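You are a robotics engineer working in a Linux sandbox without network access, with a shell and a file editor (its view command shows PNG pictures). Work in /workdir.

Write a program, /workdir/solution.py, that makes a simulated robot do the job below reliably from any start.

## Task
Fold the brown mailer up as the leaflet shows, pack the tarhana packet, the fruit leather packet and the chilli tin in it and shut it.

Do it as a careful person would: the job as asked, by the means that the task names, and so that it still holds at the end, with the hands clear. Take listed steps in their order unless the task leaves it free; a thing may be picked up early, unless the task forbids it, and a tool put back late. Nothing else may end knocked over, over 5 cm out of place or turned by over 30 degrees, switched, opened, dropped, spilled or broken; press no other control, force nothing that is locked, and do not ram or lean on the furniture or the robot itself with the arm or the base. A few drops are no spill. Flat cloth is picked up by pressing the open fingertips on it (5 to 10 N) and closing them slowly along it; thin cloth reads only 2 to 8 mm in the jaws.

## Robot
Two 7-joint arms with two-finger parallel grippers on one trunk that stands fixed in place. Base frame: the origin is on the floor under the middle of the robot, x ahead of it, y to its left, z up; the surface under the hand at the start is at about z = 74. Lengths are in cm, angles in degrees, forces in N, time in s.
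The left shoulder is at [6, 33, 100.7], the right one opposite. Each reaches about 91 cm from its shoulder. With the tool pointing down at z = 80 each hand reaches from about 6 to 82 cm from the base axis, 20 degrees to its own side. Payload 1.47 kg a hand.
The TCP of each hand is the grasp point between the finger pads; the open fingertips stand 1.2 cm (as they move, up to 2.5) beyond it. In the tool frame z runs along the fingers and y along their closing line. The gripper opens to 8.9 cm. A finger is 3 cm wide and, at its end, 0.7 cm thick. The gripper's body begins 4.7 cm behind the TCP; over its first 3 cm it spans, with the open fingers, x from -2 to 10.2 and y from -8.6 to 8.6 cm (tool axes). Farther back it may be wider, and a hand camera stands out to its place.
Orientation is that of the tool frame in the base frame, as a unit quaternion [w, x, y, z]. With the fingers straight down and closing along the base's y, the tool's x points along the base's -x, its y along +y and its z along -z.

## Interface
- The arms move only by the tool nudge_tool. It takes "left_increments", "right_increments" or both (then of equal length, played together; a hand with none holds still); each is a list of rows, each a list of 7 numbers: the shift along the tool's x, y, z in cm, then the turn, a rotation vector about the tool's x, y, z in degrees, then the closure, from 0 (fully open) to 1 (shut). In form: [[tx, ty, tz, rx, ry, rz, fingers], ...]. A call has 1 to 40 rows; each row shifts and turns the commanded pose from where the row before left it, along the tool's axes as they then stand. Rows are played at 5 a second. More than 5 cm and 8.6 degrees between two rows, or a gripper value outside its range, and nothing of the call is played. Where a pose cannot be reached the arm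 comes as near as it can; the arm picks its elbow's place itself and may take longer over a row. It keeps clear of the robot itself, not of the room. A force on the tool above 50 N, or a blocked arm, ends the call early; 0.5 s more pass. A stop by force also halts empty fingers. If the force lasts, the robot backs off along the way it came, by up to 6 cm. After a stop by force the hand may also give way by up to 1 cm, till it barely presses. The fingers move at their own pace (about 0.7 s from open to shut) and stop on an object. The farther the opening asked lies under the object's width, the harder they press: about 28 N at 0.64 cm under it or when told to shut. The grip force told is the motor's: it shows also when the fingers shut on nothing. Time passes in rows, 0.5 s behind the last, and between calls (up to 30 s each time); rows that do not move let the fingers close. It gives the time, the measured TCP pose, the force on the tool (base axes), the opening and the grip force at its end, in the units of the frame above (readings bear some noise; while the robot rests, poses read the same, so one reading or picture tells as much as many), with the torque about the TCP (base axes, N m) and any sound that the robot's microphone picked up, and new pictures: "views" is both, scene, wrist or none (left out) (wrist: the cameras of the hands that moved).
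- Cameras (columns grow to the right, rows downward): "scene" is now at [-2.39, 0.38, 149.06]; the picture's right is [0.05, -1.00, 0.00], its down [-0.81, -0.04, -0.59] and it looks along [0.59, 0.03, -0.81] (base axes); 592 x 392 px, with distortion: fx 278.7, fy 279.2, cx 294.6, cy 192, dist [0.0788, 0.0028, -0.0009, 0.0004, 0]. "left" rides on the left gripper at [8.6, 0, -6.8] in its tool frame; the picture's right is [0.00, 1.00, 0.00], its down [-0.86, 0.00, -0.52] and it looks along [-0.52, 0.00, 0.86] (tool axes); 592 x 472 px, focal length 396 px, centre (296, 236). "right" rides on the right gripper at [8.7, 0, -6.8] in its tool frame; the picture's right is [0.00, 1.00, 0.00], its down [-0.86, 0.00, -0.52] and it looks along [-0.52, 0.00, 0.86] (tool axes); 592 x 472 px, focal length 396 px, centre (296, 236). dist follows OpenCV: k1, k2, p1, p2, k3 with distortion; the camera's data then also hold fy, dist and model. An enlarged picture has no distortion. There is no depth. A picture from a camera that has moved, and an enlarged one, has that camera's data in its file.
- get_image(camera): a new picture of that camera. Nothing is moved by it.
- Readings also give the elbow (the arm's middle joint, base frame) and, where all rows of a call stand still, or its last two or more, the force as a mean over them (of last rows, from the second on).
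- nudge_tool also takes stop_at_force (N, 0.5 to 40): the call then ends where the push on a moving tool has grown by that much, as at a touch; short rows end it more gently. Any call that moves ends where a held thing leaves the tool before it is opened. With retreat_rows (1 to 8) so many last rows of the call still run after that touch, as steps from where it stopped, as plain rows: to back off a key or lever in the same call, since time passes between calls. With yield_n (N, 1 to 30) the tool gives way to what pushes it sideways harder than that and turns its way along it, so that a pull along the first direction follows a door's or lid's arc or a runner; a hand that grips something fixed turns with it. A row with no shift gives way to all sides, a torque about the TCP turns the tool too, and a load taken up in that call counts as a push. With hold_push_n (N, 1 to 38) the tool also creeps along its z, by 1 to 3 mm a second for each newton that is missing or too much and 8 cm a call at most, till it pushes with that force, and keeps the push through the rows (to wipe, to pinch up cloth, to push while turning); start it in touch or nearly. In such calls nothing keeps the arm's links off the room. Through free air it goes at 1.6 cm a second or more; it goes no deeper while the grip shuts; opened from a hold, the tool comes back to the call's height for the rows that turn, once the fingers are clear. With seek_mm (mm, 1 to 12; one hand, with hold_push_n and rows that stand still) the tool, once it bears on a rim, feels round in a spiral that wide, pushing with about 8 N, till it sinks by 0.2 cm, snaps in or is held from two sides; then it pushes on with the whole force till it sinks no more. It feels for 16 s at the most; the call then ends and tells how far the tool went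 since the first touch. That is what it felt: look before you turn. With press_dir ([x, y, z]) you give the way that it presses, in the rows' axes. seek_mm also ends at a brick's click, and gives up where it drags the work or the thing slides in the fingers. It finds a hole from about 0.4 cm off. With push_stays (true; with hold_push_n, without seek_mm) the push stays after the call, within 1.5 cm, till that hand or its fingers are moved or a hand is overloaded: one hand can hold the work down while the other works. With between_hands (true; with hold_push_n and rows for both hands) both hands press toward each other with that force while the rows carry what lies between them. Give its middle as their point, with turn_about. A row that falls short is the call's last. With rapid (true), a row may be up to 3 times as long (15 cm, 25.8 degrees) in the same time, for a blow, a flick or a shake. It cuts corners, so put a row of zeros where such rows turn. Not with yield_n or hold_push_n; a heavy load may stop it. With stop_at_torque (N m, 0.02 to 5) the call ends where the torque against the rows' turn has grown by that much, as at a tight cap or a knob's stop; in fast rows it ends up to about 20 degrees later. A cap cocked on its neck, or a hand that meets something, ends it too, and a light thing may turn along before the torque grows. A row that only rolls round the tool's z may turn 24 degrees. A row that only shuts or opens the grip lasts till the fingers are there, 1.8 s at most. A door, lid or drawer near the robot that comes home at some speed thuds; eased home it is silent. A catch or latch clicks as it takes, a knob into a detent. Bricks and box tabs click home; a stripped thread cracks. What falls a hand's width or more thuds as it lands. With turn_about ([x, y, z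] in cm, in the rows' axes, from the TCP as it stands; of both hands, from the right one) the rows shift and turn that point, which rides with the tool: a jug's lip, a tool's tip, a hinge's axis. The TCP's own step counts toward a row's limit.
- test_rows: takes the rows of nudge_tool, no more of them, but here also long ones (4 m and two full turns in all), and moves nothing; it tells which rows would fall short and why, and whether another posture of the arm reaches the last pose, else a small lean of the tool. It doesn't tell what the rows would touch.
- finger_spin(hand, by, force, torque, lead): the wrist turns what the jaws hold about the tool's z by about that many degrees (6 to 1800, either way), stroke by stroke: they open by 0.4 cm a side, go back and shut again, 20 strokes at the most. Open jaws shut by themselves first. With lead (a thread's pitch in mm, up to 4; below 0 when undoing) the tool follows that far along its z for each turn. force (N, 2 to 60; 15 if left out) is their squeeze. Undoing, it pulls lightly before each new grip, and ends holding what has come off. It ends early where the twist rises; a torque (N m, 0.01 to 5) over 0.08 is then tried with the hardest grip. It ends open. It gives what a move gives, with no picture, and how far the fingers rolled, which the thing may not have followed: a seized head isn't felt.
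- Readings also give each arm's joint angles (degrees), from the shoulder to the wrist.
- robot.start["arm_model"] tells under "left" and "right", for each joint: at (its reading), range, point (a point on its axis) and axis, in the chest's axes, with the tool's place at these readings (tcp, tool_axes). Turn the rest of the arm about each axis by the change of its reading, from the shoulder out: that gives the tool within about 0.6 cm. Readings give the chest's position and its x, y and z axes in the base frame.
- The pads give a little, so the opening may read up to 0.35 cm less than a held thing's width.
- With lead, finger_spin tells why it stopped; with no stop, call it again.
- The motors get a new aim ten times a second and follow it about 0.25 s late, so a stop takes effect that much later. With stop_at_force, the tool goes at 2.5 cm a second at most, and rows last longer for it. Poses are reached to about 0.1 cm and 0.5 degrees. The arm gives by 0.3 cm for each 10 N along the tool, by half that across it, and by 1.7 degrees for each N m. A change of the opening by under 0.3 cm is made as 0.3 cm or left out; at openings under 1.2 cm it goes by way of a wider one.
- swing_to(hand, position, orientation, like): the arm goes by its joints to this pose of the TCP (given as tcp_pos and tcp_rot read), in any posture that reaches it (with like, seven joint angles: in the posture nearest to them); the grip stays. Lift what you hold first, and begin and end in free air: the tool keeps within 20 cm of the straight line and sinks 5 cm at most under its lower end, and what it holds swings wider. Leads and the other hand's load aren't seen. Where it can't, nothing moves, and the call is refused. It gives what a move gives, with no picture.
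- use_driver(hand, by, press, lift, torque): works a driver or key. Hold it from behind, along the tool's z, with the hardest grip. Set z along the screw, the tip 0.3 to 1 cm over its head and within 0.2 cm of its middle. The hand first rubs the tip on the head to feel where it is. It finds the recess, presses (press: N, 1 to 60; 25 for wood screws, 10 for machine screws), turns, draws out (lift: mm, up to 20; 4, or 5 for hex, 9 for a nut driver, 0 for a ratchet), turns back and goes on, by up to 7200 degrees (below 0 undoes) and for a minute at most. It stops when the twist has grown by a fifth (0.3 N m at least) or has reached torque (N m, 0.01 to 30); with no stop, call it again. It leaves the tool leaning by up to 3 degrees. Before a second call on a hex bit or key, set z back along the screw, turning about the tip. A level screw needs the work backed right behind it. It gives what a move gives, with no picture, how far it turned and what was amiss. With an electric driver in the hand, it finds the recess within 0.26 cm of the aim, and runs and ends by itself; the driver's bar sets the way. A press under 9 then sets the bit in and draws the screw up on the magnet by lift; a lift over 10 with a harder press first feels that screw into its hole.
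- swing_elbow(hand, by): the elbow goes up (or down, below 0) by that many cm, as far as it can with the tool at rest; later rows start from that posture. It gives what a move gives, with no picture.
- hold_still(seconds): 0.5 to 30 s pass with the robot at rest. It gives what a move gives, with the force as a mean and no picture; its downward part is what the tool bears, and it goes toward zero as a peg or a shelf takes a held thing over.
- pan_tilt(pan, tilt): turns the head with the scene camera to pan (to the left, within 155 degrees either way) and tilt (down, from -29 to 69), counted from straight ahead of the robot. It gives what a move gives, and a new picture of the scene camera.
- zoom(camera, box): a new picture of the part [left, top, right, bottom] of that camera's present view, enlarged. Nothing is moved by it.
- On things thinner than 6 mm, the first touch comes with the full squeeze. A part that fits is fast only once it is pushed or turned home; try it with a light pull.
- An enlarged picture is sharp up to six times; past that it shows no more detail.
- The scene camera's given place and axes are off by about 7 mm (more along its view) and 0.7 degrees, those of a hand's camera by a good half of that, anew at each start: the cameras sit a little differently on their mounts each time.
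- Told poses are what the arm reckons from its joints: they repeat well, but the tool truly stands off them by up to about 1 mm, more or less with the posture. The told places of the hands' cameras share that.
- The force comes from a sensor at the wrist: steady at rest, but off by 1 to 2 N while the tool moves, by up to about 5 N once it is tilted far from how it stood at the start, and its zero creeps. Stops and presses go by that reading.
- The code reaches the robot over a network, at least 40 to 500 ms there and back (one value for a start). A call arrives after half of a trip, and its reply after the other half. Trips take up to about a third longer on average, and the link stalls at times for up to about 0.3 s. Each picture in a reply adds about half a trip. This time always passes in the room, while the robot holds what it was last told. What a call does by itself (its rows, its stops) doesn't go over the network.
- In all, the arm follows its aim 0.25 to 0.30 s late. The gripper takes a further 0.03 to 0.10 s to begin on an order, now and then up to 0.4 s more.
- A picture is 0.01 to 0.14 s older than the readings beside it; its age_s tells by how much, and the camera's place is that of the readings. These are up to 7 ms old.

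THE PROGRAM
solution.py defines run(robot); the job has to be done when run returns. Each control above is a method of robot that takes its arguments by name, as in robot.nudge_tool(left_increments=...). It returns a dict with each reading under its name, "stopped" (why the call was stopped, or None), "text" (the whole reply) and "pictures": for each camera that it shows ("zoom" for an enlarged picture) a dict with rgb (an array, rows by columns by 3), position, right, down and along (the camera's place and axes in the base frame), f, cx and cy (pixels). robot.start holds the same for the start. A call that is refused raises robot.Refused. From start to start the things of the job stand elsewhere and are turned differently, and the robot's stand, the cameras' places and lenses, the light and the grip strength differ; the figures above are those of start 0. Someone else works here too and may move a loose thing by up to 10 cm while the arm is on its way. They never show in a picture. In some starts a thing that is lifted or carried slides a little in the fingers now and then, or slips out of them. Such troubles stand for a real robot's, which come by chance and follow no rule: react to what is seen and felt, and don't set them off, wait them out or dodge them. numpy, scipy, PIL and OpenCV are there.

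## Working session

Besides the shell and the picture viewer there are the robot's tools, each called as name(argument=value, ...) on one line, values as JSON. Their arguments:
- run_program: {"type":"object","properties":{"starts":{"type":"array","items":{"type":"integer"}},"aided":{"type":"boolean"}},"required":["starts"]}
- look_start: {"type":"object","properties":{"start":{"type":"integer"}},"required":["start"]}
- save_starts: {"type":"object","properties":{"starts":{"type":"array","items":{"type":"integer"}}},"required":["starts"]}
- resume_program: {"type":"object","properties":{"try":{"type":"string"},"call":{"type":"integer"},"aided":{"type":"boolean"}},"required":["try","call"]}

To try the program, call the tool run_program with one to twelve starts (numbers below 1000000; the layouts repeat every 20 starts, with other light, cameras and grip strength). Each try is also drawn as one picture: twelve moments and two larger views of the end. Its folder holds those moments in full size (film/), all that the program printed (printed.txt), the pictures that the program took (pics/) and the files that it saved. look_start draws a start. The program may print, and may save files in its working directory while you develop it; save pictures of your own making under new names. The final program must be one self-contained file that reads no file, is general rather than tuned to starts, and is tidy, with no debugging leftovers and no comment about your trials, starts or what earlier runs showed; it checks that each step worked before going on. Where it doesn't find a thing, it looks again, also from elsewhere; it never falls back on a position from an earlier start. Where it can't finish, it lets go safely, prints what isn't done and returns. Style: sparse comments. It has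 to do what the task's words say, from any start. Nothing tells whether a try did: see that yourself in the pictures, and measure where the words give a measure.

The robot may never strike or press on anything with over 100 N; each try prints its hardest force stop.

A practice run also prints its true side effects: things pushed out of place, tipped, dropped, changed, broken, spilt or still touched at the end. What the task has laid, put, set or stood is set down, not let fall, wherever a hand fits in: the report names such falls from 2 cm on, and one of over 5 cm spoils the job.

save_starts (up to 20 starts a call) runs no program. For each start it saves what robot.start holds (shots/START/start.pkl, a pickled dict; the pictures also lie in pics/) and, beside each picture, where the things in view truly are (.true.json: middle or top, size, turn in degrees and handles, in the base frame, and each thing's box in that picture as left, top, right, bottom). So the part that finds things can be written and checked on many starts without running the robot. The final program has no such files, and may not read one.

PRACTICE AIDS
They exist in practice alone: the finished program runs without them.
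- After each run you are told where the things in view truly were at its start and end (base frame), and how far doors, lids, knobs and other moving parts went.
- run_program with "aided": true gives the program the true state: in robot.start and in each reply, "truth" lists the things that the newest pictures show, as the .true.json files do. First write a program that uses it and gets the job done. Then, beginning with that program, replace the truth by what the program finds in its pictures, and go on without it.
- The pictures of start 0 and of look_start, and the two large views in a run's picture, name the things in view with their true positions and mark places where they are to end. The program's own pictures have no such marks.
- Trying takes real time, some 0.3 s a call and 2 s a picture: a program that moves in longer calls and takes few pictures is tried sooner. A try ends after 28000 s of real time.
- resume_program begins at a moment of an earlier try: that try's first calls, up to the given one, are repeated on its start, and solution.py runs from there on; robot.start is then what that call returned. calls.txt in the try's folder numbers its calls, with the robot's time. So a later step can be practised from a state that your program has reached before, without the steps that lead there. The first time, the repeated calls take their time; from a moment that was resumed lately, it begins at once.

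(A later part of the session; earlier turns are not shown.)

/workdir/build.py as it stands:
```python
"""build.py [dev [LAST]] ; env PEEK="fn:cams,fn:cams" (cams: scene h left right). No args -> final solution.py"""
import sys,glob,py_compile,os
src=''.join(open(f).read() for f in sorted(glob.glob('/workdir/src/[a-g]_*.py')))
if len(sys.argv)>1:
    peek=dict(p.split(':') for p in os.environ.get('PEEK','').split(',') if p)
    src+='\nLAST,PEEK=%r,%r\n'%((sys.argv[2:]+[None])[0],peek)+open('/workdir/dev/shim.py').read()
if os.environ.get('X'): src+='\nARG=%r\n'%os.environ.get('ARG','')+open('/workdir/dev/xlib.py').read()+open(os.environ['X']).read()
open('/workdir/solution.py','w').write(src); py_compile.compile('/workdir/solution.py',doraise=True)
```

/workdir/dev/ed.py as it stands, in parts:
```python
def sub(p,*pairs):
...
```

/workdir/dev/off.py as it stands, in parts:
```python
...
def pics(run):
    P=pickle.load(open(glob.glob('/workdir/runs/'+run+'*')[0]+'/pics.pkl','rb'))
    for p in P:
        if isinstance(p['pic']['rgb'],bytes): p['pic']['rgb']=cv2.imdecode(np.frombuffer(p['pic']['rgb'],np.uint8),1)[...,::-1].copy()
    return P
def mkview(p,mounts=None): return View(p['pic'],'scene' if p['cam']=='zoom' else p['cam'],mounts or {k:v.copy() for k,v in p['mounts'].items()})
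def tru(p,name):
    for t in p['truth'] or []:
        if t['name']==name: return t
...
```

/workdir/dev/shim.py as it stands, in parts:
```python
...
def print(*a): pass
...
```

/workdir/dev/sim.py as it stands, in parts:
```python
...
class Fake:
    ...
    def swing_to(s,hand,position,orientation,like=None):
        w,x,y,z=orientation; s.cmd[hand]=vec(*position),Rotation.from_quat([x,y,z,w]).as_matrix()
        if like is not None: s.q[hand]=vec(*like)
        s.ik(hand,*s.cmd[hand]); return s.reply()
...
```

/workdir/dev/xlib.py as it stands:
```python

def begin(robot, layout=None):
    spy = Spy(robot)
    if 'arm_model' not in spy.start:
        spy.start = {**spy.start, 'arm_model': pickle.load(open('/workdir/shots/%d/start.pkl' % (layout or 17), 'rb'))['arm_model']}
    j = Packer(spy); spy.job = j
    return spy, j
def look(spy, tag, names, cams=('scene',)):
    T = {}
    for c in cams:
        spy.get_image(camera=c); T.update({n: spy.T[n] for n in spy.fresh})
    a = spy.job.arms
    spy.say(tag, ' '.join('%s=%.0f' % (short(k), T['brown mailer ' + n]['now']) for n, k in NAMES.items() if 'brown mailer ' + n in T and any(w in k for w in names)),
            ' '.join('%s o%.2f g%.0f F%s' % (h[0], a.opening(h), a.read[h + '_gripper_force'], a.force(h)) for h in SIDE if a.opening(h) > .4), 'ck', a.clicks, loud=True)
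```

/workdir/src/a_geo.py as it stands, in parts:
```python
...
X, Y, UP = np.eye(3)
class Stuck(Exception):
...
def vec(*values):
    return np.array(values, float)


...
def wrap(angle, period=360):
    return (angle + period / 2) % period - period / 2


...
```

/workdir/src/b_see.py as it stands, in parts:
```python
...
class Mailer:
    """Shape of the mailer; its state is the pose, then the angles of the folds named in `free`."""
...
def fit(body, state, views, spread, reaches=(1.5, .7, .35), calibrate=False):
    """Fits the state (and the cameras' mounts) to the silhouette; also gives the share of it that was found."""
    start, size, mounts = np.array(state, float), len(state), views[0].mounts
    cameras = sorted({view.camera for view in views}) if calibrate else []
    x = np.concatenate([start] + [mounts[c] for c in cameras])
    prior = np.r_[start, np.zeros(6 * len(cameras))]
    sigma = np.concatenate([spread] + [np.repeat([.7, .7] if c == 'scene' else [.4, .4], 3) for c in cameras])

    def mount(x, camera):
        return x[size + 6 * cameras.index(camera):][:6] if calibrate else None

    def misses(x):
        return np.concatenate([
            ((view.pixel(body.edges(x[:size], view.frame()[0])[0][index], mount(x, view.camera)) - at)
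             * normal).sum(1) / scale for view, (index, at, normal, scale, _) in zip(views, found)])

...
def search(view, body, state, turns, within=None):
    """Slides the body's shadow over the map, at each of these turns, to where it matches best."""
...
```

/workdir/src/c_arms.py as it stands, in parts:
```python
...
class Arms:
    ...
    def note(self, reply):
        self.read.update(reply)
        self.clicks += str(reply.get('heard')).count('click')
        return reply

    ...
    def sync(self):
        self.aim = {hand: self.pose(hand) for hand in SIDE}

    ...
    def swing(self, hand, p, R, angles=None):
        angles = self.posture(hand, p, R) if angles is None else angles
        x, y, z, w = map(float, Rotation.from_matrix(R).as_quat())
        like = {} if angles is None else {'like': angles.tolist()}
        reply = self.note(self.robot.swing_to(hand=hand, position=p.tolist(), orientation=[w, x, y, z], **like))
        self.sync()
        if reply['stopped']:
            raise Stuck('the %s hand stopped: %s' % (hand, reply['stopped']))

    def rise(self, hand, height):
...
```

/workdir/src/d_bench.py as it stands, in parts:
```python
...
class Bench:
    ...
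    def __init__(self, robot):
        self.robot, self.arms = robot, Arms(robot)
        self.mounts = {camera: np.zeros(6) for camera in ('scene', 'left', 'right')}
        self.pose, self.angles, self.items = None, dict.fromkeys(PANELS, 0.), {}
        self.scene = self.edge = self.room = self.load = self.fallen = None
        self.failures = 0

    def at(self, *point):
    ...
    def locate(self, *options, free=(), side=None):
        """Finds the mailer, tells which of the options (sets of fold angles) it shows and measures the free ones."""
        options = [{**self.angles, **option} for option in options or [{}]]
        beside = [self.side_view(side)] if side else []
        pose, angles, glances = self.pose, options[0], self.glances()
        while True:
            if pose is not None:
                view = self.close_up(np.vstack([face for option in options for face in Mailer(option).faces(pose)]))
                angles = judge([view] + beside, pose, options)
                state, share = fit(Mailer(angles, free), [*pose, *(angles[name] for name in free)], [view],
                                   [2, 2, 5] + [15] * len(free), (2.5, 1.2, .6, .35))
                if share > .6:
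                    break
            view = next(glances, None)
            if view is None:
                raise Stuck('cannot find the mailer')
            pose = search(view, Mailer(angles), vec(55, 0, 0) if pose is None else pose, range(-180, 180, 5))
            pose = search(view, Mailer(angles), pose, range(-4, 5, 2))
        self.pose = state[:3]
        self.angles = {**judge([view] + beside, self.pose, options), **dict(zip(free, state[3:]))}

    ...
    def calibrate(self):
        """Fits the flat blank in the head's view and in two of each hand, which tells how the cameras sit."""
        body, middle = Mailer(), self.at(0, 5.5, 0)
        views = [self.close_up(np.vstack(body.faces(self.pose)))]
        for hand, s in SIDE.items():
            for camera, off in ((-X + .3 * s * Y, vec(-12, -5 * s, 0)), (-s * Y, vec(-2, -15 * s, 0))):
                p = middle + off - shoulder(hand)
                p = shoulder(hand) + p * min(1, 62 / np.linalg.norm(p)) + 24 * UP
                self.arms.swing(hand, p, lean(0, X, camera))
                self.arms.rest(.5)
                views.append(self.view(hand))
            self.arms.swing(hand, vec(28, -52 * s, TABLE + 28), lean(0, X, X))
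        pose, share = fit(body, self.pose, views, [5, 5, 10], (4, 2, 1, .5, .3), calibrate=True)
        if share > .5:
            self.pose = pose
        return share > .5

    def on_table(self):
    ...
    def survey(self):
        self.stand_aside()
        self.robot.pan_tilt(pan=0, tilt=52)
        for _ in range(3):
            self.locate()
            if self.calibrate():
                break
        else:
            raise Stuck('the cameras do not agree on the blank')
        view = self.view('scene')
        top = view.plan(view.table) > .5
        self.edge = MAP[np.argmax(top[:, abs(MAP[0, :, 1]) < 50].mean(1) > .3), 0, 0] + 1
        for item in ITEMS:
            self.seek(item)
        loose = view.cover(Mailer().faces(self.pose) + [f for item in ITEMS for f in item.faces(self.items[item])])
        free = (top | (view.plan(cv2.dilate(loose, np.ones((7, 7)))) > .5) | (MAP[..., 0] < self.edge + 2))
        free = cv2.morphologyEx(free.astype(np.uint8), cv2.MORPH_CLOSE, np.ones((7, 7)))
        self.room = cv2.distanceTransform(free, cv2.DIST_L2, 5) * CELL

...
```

```bash
cd /workdir && grep -n "^\[\(30[0-9]\|31[0-9]\|32[0-9]\|33[0-9]\|34[0-9]\|35[0-9]\) " runs/067_start305/log.txt | cut -c1-210; sed -n '326,330p' runs/067_start305/calls.txt | cut -c1-400
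```

```text
250:[300 666s]     fold_side/roll_in l e [0.  0.  0.1] F [-0.1 -0.2  1. ] o 6.24 0.6 [  20   10   10  137   17   27 -155] 
251:[301 670s] STOP fold_side/roll_in stopped in row 15 (left hand): the held thing left the tool; the commanded pose is now the measured one
252:[301 670s]     fold_side/roll_in l e [0.1 0.  0.2] F [-0.2  0.3  1.4] o 2.92 1.8 [  27   18    5  129   -3   33 -146] 
253:[302 671s]     fold_side/roll_in l e [0.1 0.  0.2] F [-0.4  0.4  1.9] o 2.92 1.7 [  27   18    5  129   -3   33 -146] 
254:[302 671s]     fold_side/roll_in r e [ 0. -0.  0.] F [ 0.3 -0.2 -0.6] o 0.29 25.0 [ 17   8  19 142  12  23 114] 
255:[303 675s]     fold_side/roll_in l e [0.1 0.1 0.3] F [-3.   3.6  7.5] o 0.96 8.5 [  26   18    5  130   -3   32 -147] 
256:[304 677s]     fold_side/roll_in l e [0. 0. 0.] F [0.1 0.1 0. ] o 2.95 0.1 [  25    9    6  128   -2   43 -147] 
257:[305 679s]     fold_side/seat l e [ 0. -0.  0.] F [-0.1  0.2 -0.1] o 0.0 23.1 [  25   10    7  130   -2   40 -146] 
258:[306 681s] heard click, click fold_side/seat
259:[306 681s]     fold_side/seat l e [ 0.  -0.1  1.5] F [-0.2  0.7  1.5] o 0.0 22.4 [  25   10    7  130   -2   39 -146] 
260:[307 682s]     fold_side/seat l e [-0.   0.1 -0. ] F [0.1 0.1 0. ] o 0.0 21.9 [  24    7    7  129   -1   44 -148] 
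261:[308 685s]     fold_side/unpinch r e [ 0. -0.  0.] F [-0.3 -0.4  0.7] o 3.0 0.1 [ 17  -3  19 140  15  36 114] 
262:[309 686s]     fold_side/retire l e [ 0.1  0.1 -0. ] F [ 0.   0.3 -0.2] o 0.0 22.8 [  16  -17   -2  129   -1   68 -166] 
263:[310 688s]     fold_side/retire r e [-0.  -0.1 -0. ] F [ 0.1 -0.6  0.4] o 3.0 0.0 [  6 -20   2 132  12  66  93] 
264:[311 688s] locate pose [ 46.6   0.2 -90.4] (B91 lid0) F=90 lfe=88 lbe=88 lo=90 lt=90 li=90 rfe=88 rbe=88 ro=90 rt=90 ri=90
265:[311 688s] == fold_side left True pose [ 46.6   0.2 -90.4] (B91 lid0) F=90 lfe=88 lbe=88 lo=90 lt=90 li=90 rfe=88 rbe=88 ro=90 rt=90 ri=90
266:[312 688s] locate pose [ 46.6   0.2 -90.5] (B91 lid0) F=90 lfe=88 lbe=88 lo=90 lt=90 li=90 rfe=88 rbe=88 ro=90 rt=90 ri=90
267:[313 688s] seek chilli tin [ 49.6 -40.6   0.1] None
268:[315 695s]     pack/fetch/pick r e [ 0.   0.1 -0.1] F [-0.2 -0.4  0.5] o 8.83 0.0 [ -9   3   0 131   0  46   1] 
269:[317 696s]     fetch/pick/grasp r e [-0.1  0.  -0. ] F [ 0.  -0.5  0.5] o 7.6 0.1 [ -9   9  -1 133   0  38   0] 
270:[318 699s]     fetch/pick/grasp r e [-0.1 -0.  -0. ] F [-0.1 -0.4  1. ] o 7.6 0.1 [ -9  15  -1 134   0  31   0] 
271:[319 701s]     fetch/pick/grasp r e [-0.1 -0.  -0. ] F [ 0.  -0.4  1. ] o 5.12 16.6 [-10  15  -1 134   0  31   0] 
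272:[319 701s] pick chilli tin right [ 50.  -41.    4.4] None
273:[320 702s]     pack/fetch r e [-0.1  0.  -0. ] F [-0.2 -0.5 -0.1] o 5.12 17.1 [ -9  11  -1 133   0  36   0] 
274:[321 708s]     pack/fetch/travel r e [-0.1  0.  -0.2] F [ 0.1 -0.5  0.7] o 5.12 16.5 [  -7   -1   15  146    0   34 -146] 
275:[323 711s]     pack/fetch r e [ 0.  -0.  -0.2] F [-0.2  0.1  0.7] o 5.12 17.2 [  14   22   26  123  -15   38 -130] 
276:[324 713s]     pack/set_down r e [ 0.1 -0.   0.3] F [-0.1 -0.4  1.3] o 5.12 16.1 [  14   24   25  123  -16   36 -129] 
277:[325 715s]     pack/set_down r e [0. 0. 0.] F [ 0.  -0.2  0.9] o 5.69 0.0 [  14   24   25  123  -16   36 -129] 
278:[326 717s]     pack r e [-0.1  0.  -0. ] F [ 0.  -0.1  0.2] o 5.69 0.1 [  12   16   29  122  -11   45 -132] 
279:[327 718s]     slide/ready/ready l e [-0. -0. -0.] F [0.  0.2 0. ] o 4.99 0.1 [  16  -17   -2  129   -1   68 -166] 
280:[328 718s] REFUSED swing_to it found no way there; nothing moved
281:[328 718s] FAILED pack chilli tin Refused('it found no way there; nothing moved') slide:1421/ready:635/ready:565/swing:546/call:1629/call:68/_answer:54
282:[329 720s]     let_go r e [-0. -0.  0.] F [-0.1  0.1  0.6] o 7.68 0.0 [  12   16   29  121  -11   46 -132] 
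283:[330 724s]     let_go r e [ 0.  0. -0.] F [ 0.1 -0.3  0.4] o 7.68 0.1 [  10    7   31  115   -4   59 -137] 
284:[331 726s]     let_go/rise r e [-0.1 -0.1  0. ] F [-0.3 -0.6  0.8] o 7.68 0.0 [  10    4   31  110   -2   66 -138] 
285:[332 727s]     let_go/retire l e [-0.   0.1 -0. ] F [-0.2  0.3 -0.1] o 4.99 0.0 [  16  -17   -3  129   -1   68 -166] 
286:[333 729s]     let_go/retire r e [-0.  -0.1 -0.1] F [-0.2  0.3  0.6] o 7.68 0.2 [  -1  -17   13  129    4   68 -170] 
287:[334 729s] locate pose [ 46.7   0.2 -90.5] (B91 lid0) F=90 lfe=88 lbe=88 lo=90 lt=90 li=90 rfe=88 rbe=88 ro=90 rt=90 ri=90
288:[335 729s] packed chilli tin [ 2.2 -3.1  0. ] None
289:[336 732s]     take_up/ready/ready r e [ 0.  -0.1 -0.1] F [-0.2  0.1  0.3] o 0.0 23.1 [  -1  -17   13  129    4   68 -169] 
290:[338 736s]     take_up/ready/ready r e [ 0.  -0.1  0. ] F [-0.2 -0.1  0.6] o 0.0 22.8 [  26    9   14  121   -3   50 -138] 
291:[339 738s]     pack/take_up/grasp r e [ 0.  -0.1  0. ] F [ 0.1 -0.2  0.6] o 6.4 0.0 [  26   15   14  124   -6   42 -136] 
292:[340 740s]     pack/take_up/grasp r e [ 0.1 -0.1 -0. ] F [0.4 0.  0.5] o 6.4 0.0 [  27   21   13  125   -8   35 -134] 
293:[341 743s]     pack/take_up/grasp r e [ 0.1 -0.1  0. ] F [ 0.3 -0.3  0.9] o 5.12 17.5 [  27   21   13  125   -8   35 -134] 
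294:[342 744s]     pack/take_up r e [ 0.1 -0.1  0. ] F [0.  0.  0.2] o 5.12 17.7 [  26   20   13  123   -8   38 -135] 
295:[343 746s]     pack/set_down r e [ 0.1 -0.1  0.3] F [0.5 0.2 1.1] o 5.12 17.6 [  26   22   13  123   -9   36 -134] 
296:[344 748s]     pack/set_down r e [0. 0. 0.] F [0.2 0.  0.9] o 5.69 0.1 [  26   22   13  123   -9   36 -134] 
297:[345 750s]     pack r e [-0.  0. -0.] F [ 0.3 -0.1  0.3] o 5.69 0.0 [  25   14   15  122   -6   44 -136] 
298:[346 751s]     slide/ready/ready l e [-0.  -0.1 -0. ] F [0.1 0.3 0. ] o 4.99 0.0 [  16  -17   -2  129   -1   68 -166] 
299:[348 756s]     slide/ready/ready l e [-0.   0.   0.1] F [-1.3 -2.2 -2.5] o 4.99 0.1 [ -14   33    7  128   80   86 -161] 
300:[349 758s]     pack/slide r e [-0.  -0.   0.1] F [ 0.2 -0.6  0.9] o 0.0 21.6 [  28   20   16  116   -8   45 -132] 
301:[350 760s]     pack/slide r e [-0.  -0.1 -0. ] F [-0.1  0.   1.1] o 0.0 22.2 [  28   24   15  117   -9   40 -130] 
302:[351 762s]     slide/hold/touch l e [ 0.  -0.1  0.1] F [-1.4 -2.1 -2.4] o 4.99 0.1 [ -12   36    9  128   83   84 -162] 
303:[352 764s]     slide/hold/touch l e [-0.  -0.1  0.6] F [-1.2 -2.  -1.7] o 4.99 0.2 [ -12   38    9  127   83   84 -163] 
304:[353 765s]     pack/slide/hold l e [ 0.  -0.1  0.4] F [-3.3 -1.   8. ] o 4.96 0.0 [ -12   38    9  126   83   84 -164] 
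305:[354 767s]     pack/slide r e [-0.  0.  0.] F [0.  0.2 0.8] o 0.0 21.9 [  25   21   15  122   -9   38 -134] 
306:[355 768s]     pack/slide r e [-0.1  0.1 -0. ] F [-0.1 -0.3  0.5] o 0.0 21.9 [  24   15   18  120   -6   47 -135] 
307:[356 770s]     pack/slide l e [-0. -0. -0.] F [-1.3 -2.3 -2.3] o 4.99 0.0 [ -15   32    7  128   79   86 -160] 
308:[357 772s]     pack r e [-0.1 -0.  -0. ] F [ 0.  -0.3  0.5] o 0.0 22.2 [  10   -9    8  134    2   55 -162] 
309:[358 773s]     pack/retire l e [-0.1 -0.1  0.1] F [-1.1 -2.4 -2.5] o 4.99 0.0 [ -25    7    0  133   68  103 -144] 
310:[359 775s]     pack/retire r e [-0.  0.  0.] F [ 0.2 -0.2  0.2] o 0.0 22.0 [   9  -17    4  129    1   68 -167] 
326 716.7 s nudge_tool
327 718.3 s nudge_tool
328 720.1 s nudge_tool
329 724.5 s nudge_tool
330 725.6 s nudge_tool
```

```bash
cd /workdir && grep -h "REFUSED\|STOP\|OFF" runs/067_*/log.txt | cut -c1-170 | sed 's/^\[[0-9]* [0-9]*s\]//' | awk '{print $1,$2}' | sort | uniq -c | sort -rn | head -30; grep -h "heard" runs/067_*/log.txt | sed 's/^\[[0-9]* [0-9]*s\]//' | sort | uniq -c
```

```text
      5 STOP fold_side/roll_in
      2 set_back/overbend_back r
      1 STOP pack/fetch
      1 STOP clear_table/park
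      1 REFUSED swing_to
      1  heard click, click fold_side/roll_in
     21  heard click, click fold_side/seat
```

```bash
cd /workdir && cat dev/ed.py && cat > /tmp/e.py <<'E'
exec(open('dev/ed.py').read())
sub('src/b_see.py',
("""    sigma = np.concatenate([spread] + [np.repeat([.7, .7] if c == 'scene' else [.4, .4], 3) for c in cameras])
""","""    sigma = np.concatenate([spread] + [(.6 if c == 'scene' else .35) * vec(1, 1, 2, 1, 1, 1) for c in cameras])
"""))
sub('src/d_bench.py',
("""                                   [2, 2, 5] + [15] * len(free), (2.5, 1.2, .6, .35))
""","""                                   [2, 2, 5] + [15] * len(free), (2.5, 1.2, .6, .35), not self.calibrated)
"""),
("""        self.failures = 0
""","""        self.failures, self.calibrated = 0, False
"""),
("""        if share > .5:
            self.pose = pose
        return share > .5
""","""        if share < .5:
            raise Stuck('the cameras do not agree on the blank')
        self.pose, self.calibrated = pose, True
"""),
("""        for _ in range(3):
            self.locate()
            if self.calibrate():
                break
        else:
            raise Stuck('the cameras do not agree on the blank')
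""","""        self.locate()
        self.calibrate()
"""))
sub('src/c_arms.py',
("""        reply = self.note(self.robot.swing_to(hand=hand, position=p.tolist(), orientation=[w, x, y, z], **like))
        self.sync()
        if reply['stopped']:
            raise Stuck('the %s hand stopped: %s' % (hand, reply['stopped']))
""","""        for goal in (p, p + 2 * UP, p + 4 * UP):
            try:
                reply = self.robot.swing_to(hand=hand, position=goal.tolist(), orientation=[w, x, y, z], **like)
            except self.robot.Refused:
                continue
            self.note(reply)
            self.sync()
            if reply['stopped']:
                raise Stuck('the %s hand stopped: %s' % (hand, reply['stopped']))
            return
        raise Stuck('the %s hand finds no way to the work' % hand)
"""))
E
python3 /tmp/e.py && cat > /tmp/a.py <<'E'
exec(open('dev/off.py').read())
import time
T={303:(43.7,10.6,-91)}
for r in sorted(glob.glob('runs/05[67]_*')+glob.glob('runs/067_*')):
    P=pics(r[5:]); mounts={c:np.zeros(6) for c in ('scene','left','right')}
    v=mkview(P[0],mounts); k=[i for i,p in enumerate(P) if p['cam']=='zoom'][0]
    z=mkview(P[k],mounts)
    pose=search(v,Mailer(),vec(55,0,0),range(-180,180,5)); pose=search(v,Mailer(),pose,range(-4,5,2))
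    s0=fit(Mailer(),pose,[z],[2,2,5],(2.5,1.2,.6,.35))[1]
    st,sh=fit(Mailer(),pose,[z],[2,2,5],(2.5,1.2,.6,.35),True)
    C=[p for p in P[:12] if 'calibrate' in p['fn']]
    t=tru(P[0],'brown mailer')
    if not C: print(r,s0,sh,st); continue
    st2,sh2=fit(Mailer(),st,[mkview(p,mounts) for p in C],[5,5,10],(4,2,1,.5,.3),True)
    print(r[5:],'%.2f %.2f %.2f'%(s0,sh,sh2),t and wrap(st2-vec(*t['centre'][:2],t['yaw'])),mounts['scene']-P[-1]['mounts']['scene'])
E
python3 /tmp/a.py
```

```text
def sub(p,*pairs):
    p='/workdir/'+p; s=open(p).read()
    for a,b in pairs:
        if isinstance(a,tuple):
            i=s.index(a[0]); j=s.index(a[1],i) if a[1] else len(s); s=s[:i]+b+s[j:]
        else:
            assert a in s,(p,a); s=s.replace(a,b)
    open(p,'w').write(s)
056_start103 0.93 1.00 0.99 [-0.   -0.08  0.29] [ 0.04  0.04  0.01  0.02 -0.03 -0.01]
056_start106 0.84 1.00 0.99 [-0.03 -0.06  0.67] [-0.02  0.03 -0.03  0.01  0.01  0.03]
056_start108 0.99 1.00 0.99 [ 0.08  0.01 -0.  ] [ 0.05 -0.05 -0.04 -0.03 -0.03 -0.02]
056_start110 0.99 0.99 0.99 [-0.01  0.05 -0.66] [ 0.09 -0.06 -0.08 -0.03 -0.06 -0.  ]
056_start118 0.83 1.00 1.00 [-0.05 -0.06  0.21] [-0.05  0.11  0.03  0.06  0.03 -0.  ]
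056_start119 0.99 1.00 0.99 [-0.03  0.04  0.27] [-0.05  0.03  0.01  0.02  0.03  0.02]
057_start200 1.00 1.00 0.99 [-0.07  0.05 -0.51] [-0.04  0.02 -0.    0.01  0.02  0.01]
057_start201 0.95 1.00 0.99 [ 0.11 -0.02 -0.39] [ 0.04  0.02  0.03  0.01 -0.03 -0.03]
057_start202 1.00 1.00 0.99 [-0.08 -0.08  0.38] [0.   0.01 0.01 0.01 0.   0.02]
057_start204 0.52 1.00 1.00 [0.02 0.01 0.12] [ 0.01 -0.09 -0.04 -0.05 -0.01  0.01]
057_start205 0.72 1.00 0.99 [-0.14  0.03 -0.13] [-0.08  0.02  0.04  0.01  0.04  0.01]
057_start207 0.99 1.00 1.00 [ 0.02 -0.06 -0.59] [-0.08 -0.11 -0.12 -0.07  0.05  0.01]
057_start209 0.69 1.00 1.00 [-0.09 -0.07  0.18] [ 0.09 -0.06 -0.05 -0.03 -0.06 -0.  ]
057_start211 1.00 1.00 0.98 [ 0.05  0.04 -0.49] [-0.03 -0.02 -0.02 -0.01  0.02  0.01]
057_start212 0.78 1.00 1.00 [ 0.   -0.01  0.39] [-0.06 -0.09 -0.06 -0.05  0.03  0.02]
057_start213 1.00 1.00 1.00 [0.01 0.08 0.02] [ 0.08  0.03 -0.02  0.02 -0.05  0.01]
057_start215 0.81 1.00 0.99 [-0.02 -0.08 -0.62] [ 0.03 -0.13 -0.1  -0.07 -0.02 -0.04]
057_start216 0.85 0.99 0.99 [0.03 0.04 0.34] [-0.04  0.03  0.04  0.02  0.03 -0.02]
067_start300 0.99 1.00 0.99 None [-0.08 -0.04 -0.04 -0.02  0.04 -0.01]
067_start301 0.86 1.00 1.00 None [ 0.04 -0.02 -0.01 -0.01 -0.02 -0.03]
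067_start302 0.95 0.99 0.99 None [ 0.01  0.02  0.02  0.01 -0.01 -0.04]
runs/067_start303 0.4696969696969697 1.0 [ 43.17  10.63 -91.2 ]
067_start304 0.99 1.00 0.99 None [ 0.04 -0.06 -0.03 -0.03 -0.02 -0.02]
067_start305 0.99 1.00 0.99 None [ 0.08 -0.04 -0.01 -0.02 -0.05 -0.08]
067_start306 0.97 1.00 0.99 None [ 0.    0.03  0.    0.02 -0.    0.02]
067_start307 0.63 0.99 0.98 None [ 0.   -0.09 -0.08 -0.05  0.   -0.02]
067_start308 0.99 1.00 0.98 None [ 0.01 -0.06 -0.02 -0.03 -0.01 -0.03]
067_start309 0.99 1.00 0.99 None [-0.02 -0.01 -0.01 -0.    0.01  0.02]
067_start310 1.00 0.99 1.00 None [ 0.04  0.01  0.01  0.   -0.02 -0.02]
067_start311 0.95 1.00 0.99 None [-0.02 -0.01 -0.01 -0.01  0.01  0.01]
```

View /workdir/runs/067_start300/film.png

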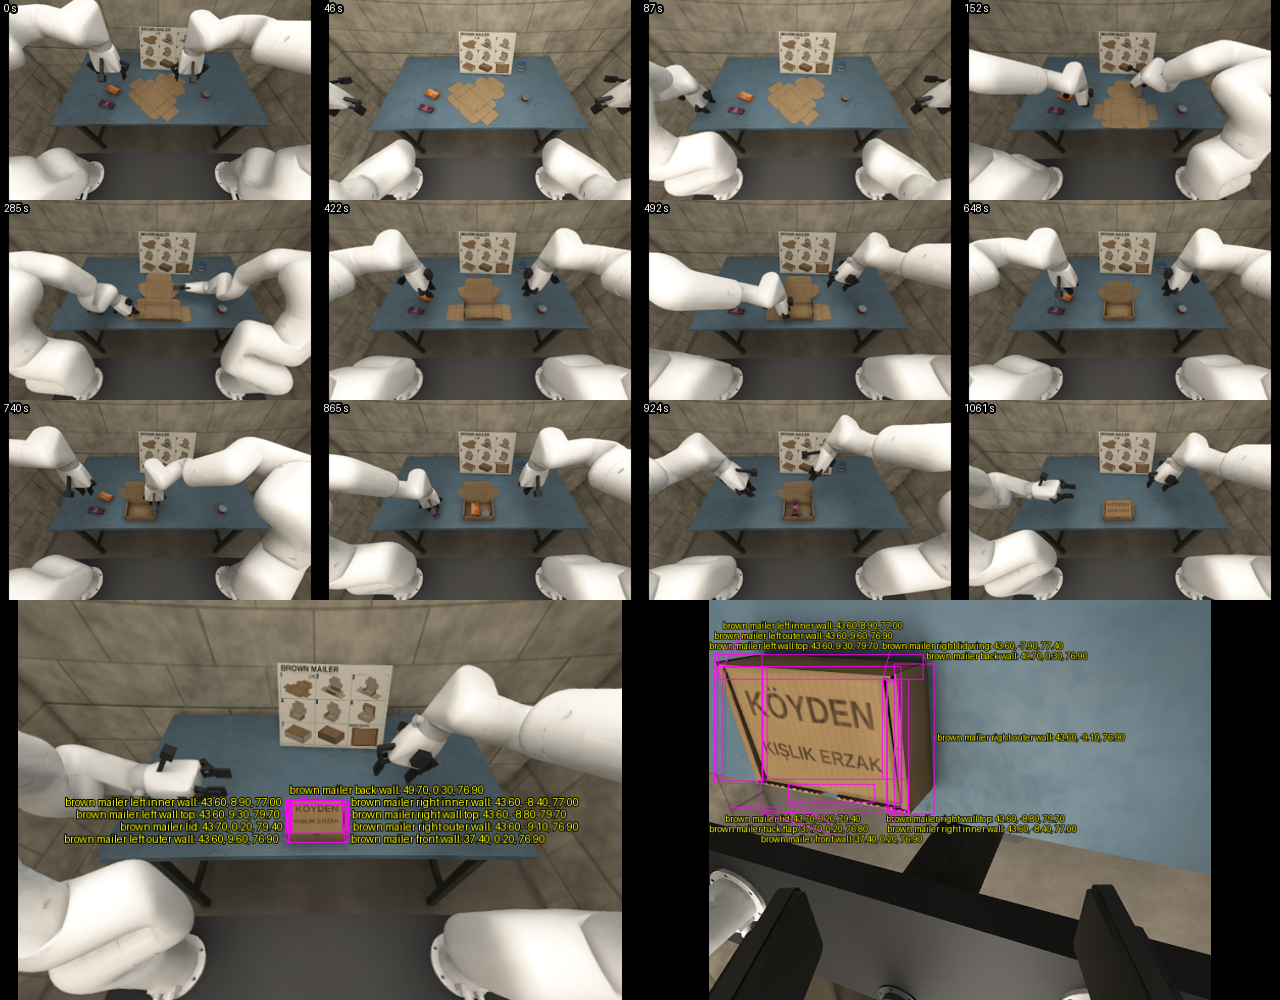

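```bash
cd /workdir && python3 build.py && cp solution.py sol_v3.py && awk 'length>120' solution.py | wc -l && python3 build.py dev
```

```text
0
```

run_program(starts=[312,313,314,315,316,317,318,319,303,334,337,338])

```text
start 312: the program ran to its end; ended at 927 s after 453 calls; force stops 0; side effects: none; picture: runs/068_start312/film.png
truly, at the start (base frame, cm): brown mailer middle [56.4, -12.8, 74.1], turned -153.0 degrees; tarhana packet middle [69.7, 14.5, 75.4], turned -177.0 degrees; brown mailer inside top [56.5, -13.2, 74.3], turned -153.0 degrees; fruit leather packet middle [52.9, 24.4, 75.0], turned -66.0 degrees; chilli tin middle [49.7, -45.9, 75.5], turned -147.0 degrees; brown mailer right back ear middle [50.0, -26.0, 74.1], turned to 0.0 degrees (shut 90.0, open 0.0); brown mailer right inner wall middle [40.2, -21.2, 74.1], turned to 0.0 degrees (shut 90.0, open 0.0); brown mailer right wall top middle [42.9, -19.8, 74.1], turned to 0.0 degrees (shut 90.0, open 0.0); brown mailer right outer wall middle [45.6, -18.4, 74.1], turned to 0.0 degrees (shut 90.0, open 0.0); brown mailer right lid wing middle [55.5, -33.3, 74.1], turned to 0.0 degrees (shut 90.0, open 0.0); brown mailer right front ear middle [41.9, -10.4, 74.1], turned to -0.0 degrees (shut 90.0, open 0.0); brown mailer back wall middle [60.5, -20.7, 74.1], turned to -0.0 degrees (shut 90.0, open 0.0); brown mailer front wall middle [52.3, -4.9, 74.1], turned to 0.0 degrees (shut 90.0, open 0.0); brown mailer lid middle [64.5, -28.5, 74.1], turned to -0.0 degrees (shut 90.0, open 0.0); brown mailer left front ear middle [62.7, 0.4, 74.1], turned to -0.0 degrees (shut 90.0, open 0.0); brown mailer tuck flap middle [68.3, -35.9, 74.1], turned to -0.0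 degrees (shut 90.0, open 0.0)
truly, at the end (base frame, cm): brown mailer middle [45.0, -0.1, 74.1], turned -96.0 degrees; fruit leather packet middle [46.1, 2.1, 78.1], turned 174.0 degrees; brown mailer right wall top middle [44.1, -9.1, 79.7], turned to 87.7 degrees (shut 90.0, open 0.0); brown mailer right outer wall middle [44.0, -9.4, 76.9], turned to 89.5 degrees (shut 90.0, open 0.0); brown mailer right lid wing middle [44.1, -8.2, 77.4], turned to 91.1 degrees (shut 90.0, open 0.0); brown mailer right inner wall middle [44.1, -8.7, 77.0], turned to 91.6 degrees (shut 90.0, open 0.0); brown mailer right front ear middle [40.6, -8.7, 76.8], turned to 89.5 degrees (shut 90.0, open 0.0); brown mailer left wall top middle [45.9, 8.9, 79.7], turned to 88.5 degrees (shut 90.0, open 0.0); brown mailer lid middle [45.0, -0.1, 79.4], turned to 90.9 degrees (shut 90.0, open 0.0); brown mailer left front ear middle [42.4, 9.2, 76.8], turned to 89.5 degrees (shut 90.0, open 0.0); brown mailer left outer wall middle [45.9, 9.2, 76.9], turned to 89.5 degrees (shut 90.0, open 0.0); brown mailer left lid wing middle [45.7, 8.0, 77.4], turned to 91.4 degrees (shut 90.0, open 0.0); brown mailer left inner wall middle [45.8, 8.5, 77.0], turned to 90.7 degrees (shut 90.0, open 0.0); brown mailer back wall middle [51.0, -0.7, 76.9], turned to 91.3 degrees (shut 90.0, open 0.0); brown mailer tuck flap middle [39.1, 0.5, 76.8], turned to 88.6 degrees (shut 90.0, open 0.0); brown mailer front wall middle [38.8, 0.5, 76.9], turned to 89.1 degrees (shut 90.0, open 0.0)
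truly, parts that move: brown mailer right back ear turns from 90 (shut) to 0 (open) degrees: 0 at the start, -62 to 145.4 on the way, 89.5 at the end; brown mailer right inner wall turns from 90 (shut) to 0 (open) degrees: 0 at the start, 0 to 109.1 on the way, 91.6 at the end; brown mailer right wall top turns from 90 (shut) to 0 (open) degrees: 0 at the start, 0 to 87.8 on the way, 87.7 at the end; brown mailer right outer wall turns from 90 (shut) to 0 (open) degrees: 0 at the start, 0 to 90.6 on the way, 89.5 at the end; brown mailer right lid wing turns from 90 (shut) to 0 (open) degrees: 0 at the start, 0 to 156.1 on the way, 91.1 at the end; brown mailer right front ear turns from 90 (shut) to 0 (open) degrees: -0 at the start, -6.2 to 150.8 on the way, 89.5 at the end; brown mailer back wall turns from 90 (shut) to 0 (open) degrees: -0 at the start, -0 to 157.3 on the way, 91.3 at the end; brown mailer front wall turns from 90 (shut) to 0 (open) degrees: 0 at the start, 0 to 137.6 on the way, 89.1 at the end
[453 926s] END close_lid

start 313: the program ran to its end; ended at 912 s after 434 calls; force stops 0; side effects: none; picture: runs/068_start313/film.png
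truly, at the start (base frame, cm): brown mailer middle [43.0, 0.0, 74.1], turned -96.0 degrees; tarhana packet middle [67.3, 30.7, 75.4], turned 168.0 degrees; brown mailer inside top [43.4, 0.0, 74.3], turned -96.0 degrees; fruit leather packet middle [69.2, 19.2, 75.0], turned 148.0 degrees; chilli tin middle [49.0, -33.4, 75.5], turned -129.0 degrees; brown mailer right inner wall middle [41.2, -18.1, 74.1], turned to 0.0 degrees (shut 90.0, open 0.0); brown mailer right wall top middle [41.5, -15.1, 74.1], turned to 0.0 degrees (shut 90.0, open 0.0); brown mailer right outer wall middle [41.8, -12.0, 74.1], turned to 0.0 degrees (shut 90.0, open 0.0); brown mailer right back ear middle [50.6, -12.5, 74.1], turned to 0.0 degrees (shut 90.0, open 0.0); brown mailer right front ear middle [33.1, -10.7, 74.1], turned to -0.0 degrees (shut 90.0, open 0.0); brown mailer right lid wing middle [59.7, -11.9, 74.1], turned to 0.0 degrees (shut 90.0, open 0.0); brown mailer back wall middle [51.9, -0.8, 74.1], turned to -0.0 degrees (shut 90.0, open 0.0); brown mailer front wall middle [34.2, 0.9, 74.1], turned to 0.0 degrees (shut 90.0, open 0.0); brown mailer lid middle [60.6, -1.7, 74.1], turned to -0.0 degrees (shut 90.0, open 0.0); brown mailer left outer wall middle [44.2, 12.1, 74.1], turned to 0.0 degrees (shut 90.0, open 0.0); brown mailer tuck flap middle [68.9, -2.6, 74.1], turned to -0.0 degrees (shut 90.0, open 0.0)
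truly, at the end (base frame, cm): brown mailer middle [43.4, 0.2, 74.1], turned -93.0 degrees; fruit leather packet middle [44.4, 2.5, 78.1], turned -3.0 degrees; brown mailer right wall top middle [43.0, -8.8, 79.7], turned to 86.7 degrees (shut 90.0, open 0.0); brown mailer right outer wall middle [43.0, -9.1, 76.9], turned to 89.5 degrees (shut 90.0, open 0.0); brown mailer right lid wing middle [43.0, -8.0, 77.4], turned to 90.3 degrees (shut 90.0, open 0.0); brown mailer right inner wall middle [43.0, -8.4, 77.0], turned to 92.6 degrees (shut 90.0, open 0.0); brown mailer right front ear middle [39.6, -8.6, 76.8], turned to 89.5 degrees (shut 90.0, open 0.0); brown mailer left wall top middle [43.8, 9.2, 79.6], turned to 90.7 degrees (shut 90.0, open 0.0); brown mailer lid middle [43.5, 0.2, 79.4], turned to 90.9 degrees (shut 90.0, open 0.0); brown mailer left outer wall middle [43.9, 9.6, 76.9], turned to 89.5 degrees (shut 90.0, open 0.0); brown mailer left front ear middle [40.4, 9.4, 76.8], turned to 89.5 degrees (shut 90.0, open 0.0); brown mailer left lid wing middle [43.7, 8.4, 77.4], turned to 91.4 degrees (shut 90.0, open 0.0); brown mailer left inner wall middle [43.8, 8.8, 76.9], turned to 88.6 degrees (shut 90.0, open 0.0); brown mailer back wall middle [49.5, -0.1, 76.9], turned to 91.3 degrees (shut 90.0, open 0.0); brown mailer tuck flap middle [37.5, 0.5, 76.8], turned to 88.6 degrees (shut 90.0, open 0.0); brown mailer front wall middle [37.2, 0.5, 76.9], turned to 89.2 degrees (shut 90.0, open 0.0)
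truly, parts that move: brown mailer right inner wall turns from 90 (shut) to 0 (open) degrees: 0 at the start, 0 to 109.3 on the way, 92.6 at the end; brown mailer right wall top turns from 90 (shut) to 0 (open) degrees: 0 at the start, 0 to 98.8 on the way, 86.7 at the end; brown mailer right outer wall turns from 90 (shut) to 0 (open) degrees: 0 at the start, 0 to 90.5 on the way, 89.5 at the end; brown mailer right back ear turns from 90 (shut) to 0 (open) degrees: 0 at the start, -64.7 to 147.9 on the way, 89.5 at the end; brown mailer right front ear turns from 90 (shut) to 0 (open) degrees: -0 at the start, -11 to 147.7 on the way, 89.5 at the end; brown mailer right lid wing turns from 90 (shut) to 0 (open) degrees: 0 at the start, 0 to 156 on the way, 90.3 at the end; brown mailer back wall turns from 90 (shut) to 0 (open) degrees: -0 at the start, -0 to 158 on the way, 91.3 at the end; brown mailer front wall turns from 90 (shut) to 0 (open) degrees: 0 at the start, 0 to 139.9 on the way, 89.2 at the end
[434 912s] END close_lid

start 314: the program ran to its end; ended at 917 s after 478 calls; force stops 0; side effects: none; picture: runs/068_start314/film.png
truly, at the start (base frame, cm): brown mailer middle [60.4, 1.2, 74.1], turned 161.0 degrees; tarhana packet middle [55.1, 24.9, 75.4], turned 122.0 degrees; brown mailer inside top [60.3, 0.8, 74.3], turned 161.0 degrees; fruit leather packet middle [68.7, 33.1, 75.0], turned -47.0 degrees; chilli tin middle [59.9, -37.8, 75.5], turned 49.0 degrees; brown mailer right lid wing middle [45.0, -12.4, 74.1], turned to 0.0 degrees (shut 90.0, open 0.0); brown mailer right front ear middle [52.1, 13.3, 74.1], turned to -0.0 degrees (shut 90.0, open 0.0); brown mailer right inner wall middle [43.2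, 7.1, 74.1], turned to 0.0 degrees (shut 90.0, open 0.0); brown mailer right wall top middle [46.0, 6.1, 74.1], turned to 0.0 degrees (shut 90.0, open 0.0); brown mailer tuck flap middle [52.0, -23.4, 74.1], turned to -0.0 degrees (shut 90.0, open 0.0); brown mailer lid middle [54.7, -15.5, 74.1], turned to -0.0 degrees (shut 90.0, open 0.0); brown mailer right outer wall middle [49.0, 5.1, 74.1], turned to 0.0 degrees (shut 90.0, open 0.0); brown mailer right back ear middle [46.5, -3.3, 74.1], turned to 0.0 degrees (shut 90.0, open 0.0); brown mailer back wall middle [57.5, -7.2, 74.1], turned to -0.0 degrees (shut 90.0, open 0.0); brown mailer front wall middle [63.3, 9.6, 74.1], turned to 0.0 degrees (shut 90.0, open 0.0); brown mailer left lid wing middle [64.4, -19.0, 74.1], turned to 0.0 degrees (shut 90.0, open 0.0)
truly, at the end (base frame, cm): brown mailer middle [46.0, 0.0, 74.1], turned -90.0 degrees; fruit leather packet middle [46.8, 2.4, 78.1], turned -180.0 degrees; brown mailer right wall top middle [46.0, -9.0, 79.7], turned to 86.5 degrees (shut 90.0, open 0.0); brown mailer right outer wall middle [46.0, -9.3, 76.9], turned to 89.5 degrees (shut 90.0, open 0.0); brown mailer right lid wing middle [45.9, -8.1, 77.4], turned to 91.2 degrees (shut 90.0, open 0.0); brown mailer right inner wall middle [46.0, -8.6, 77.0], turned to 92.8 degrees (shut 90.0, open 0.0); brown mailer right front ear middle [42.5, -9.0, 76.8], turned to 89.5 degrees (shut 90.0, open 0.0); brown mailer left wall top middle [46.0, 9.1, 79.7], turned to 88.4 degrees (shut 90.0, open 0.0); brown mailer lid middle [46.0, 0.0, 79.4], turned to 90.9 degrees (shut 90.0, open 0.0); brown mailer left outer wall middle [46.0, 9.4, 76.9], turned to 89.5 degrees (shut 90.0, open 0.0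); brown mailer left front ear middle [42.5, 9.1, 76.8], turned to 89.5 degrees (shut 90.0, open 0.0); brown mailer left lid wing middle [45.9, 8.1, 77.4], turned to 93.6 degrees (shut 90.0, open 0.0); brown mailer left inner wall middle [46.0, 8.7, 77.0], turned to 90.9 degrees (shut 90.0, open 0.0); brown mailer back wall middle [52.1, 0.0, 76.9], turned to 91.2 degrees (shut 90.0, open 0.0); brown mailer tuck flap middle [40.1, 0.0, 76.8], turned to 88.6 degrees (shut 90.0, open 0.0); brown mailer front wall middle [39.8, 0.0, 76.9], turned to 89.2 degrees (shut 90.0, open 0.0)
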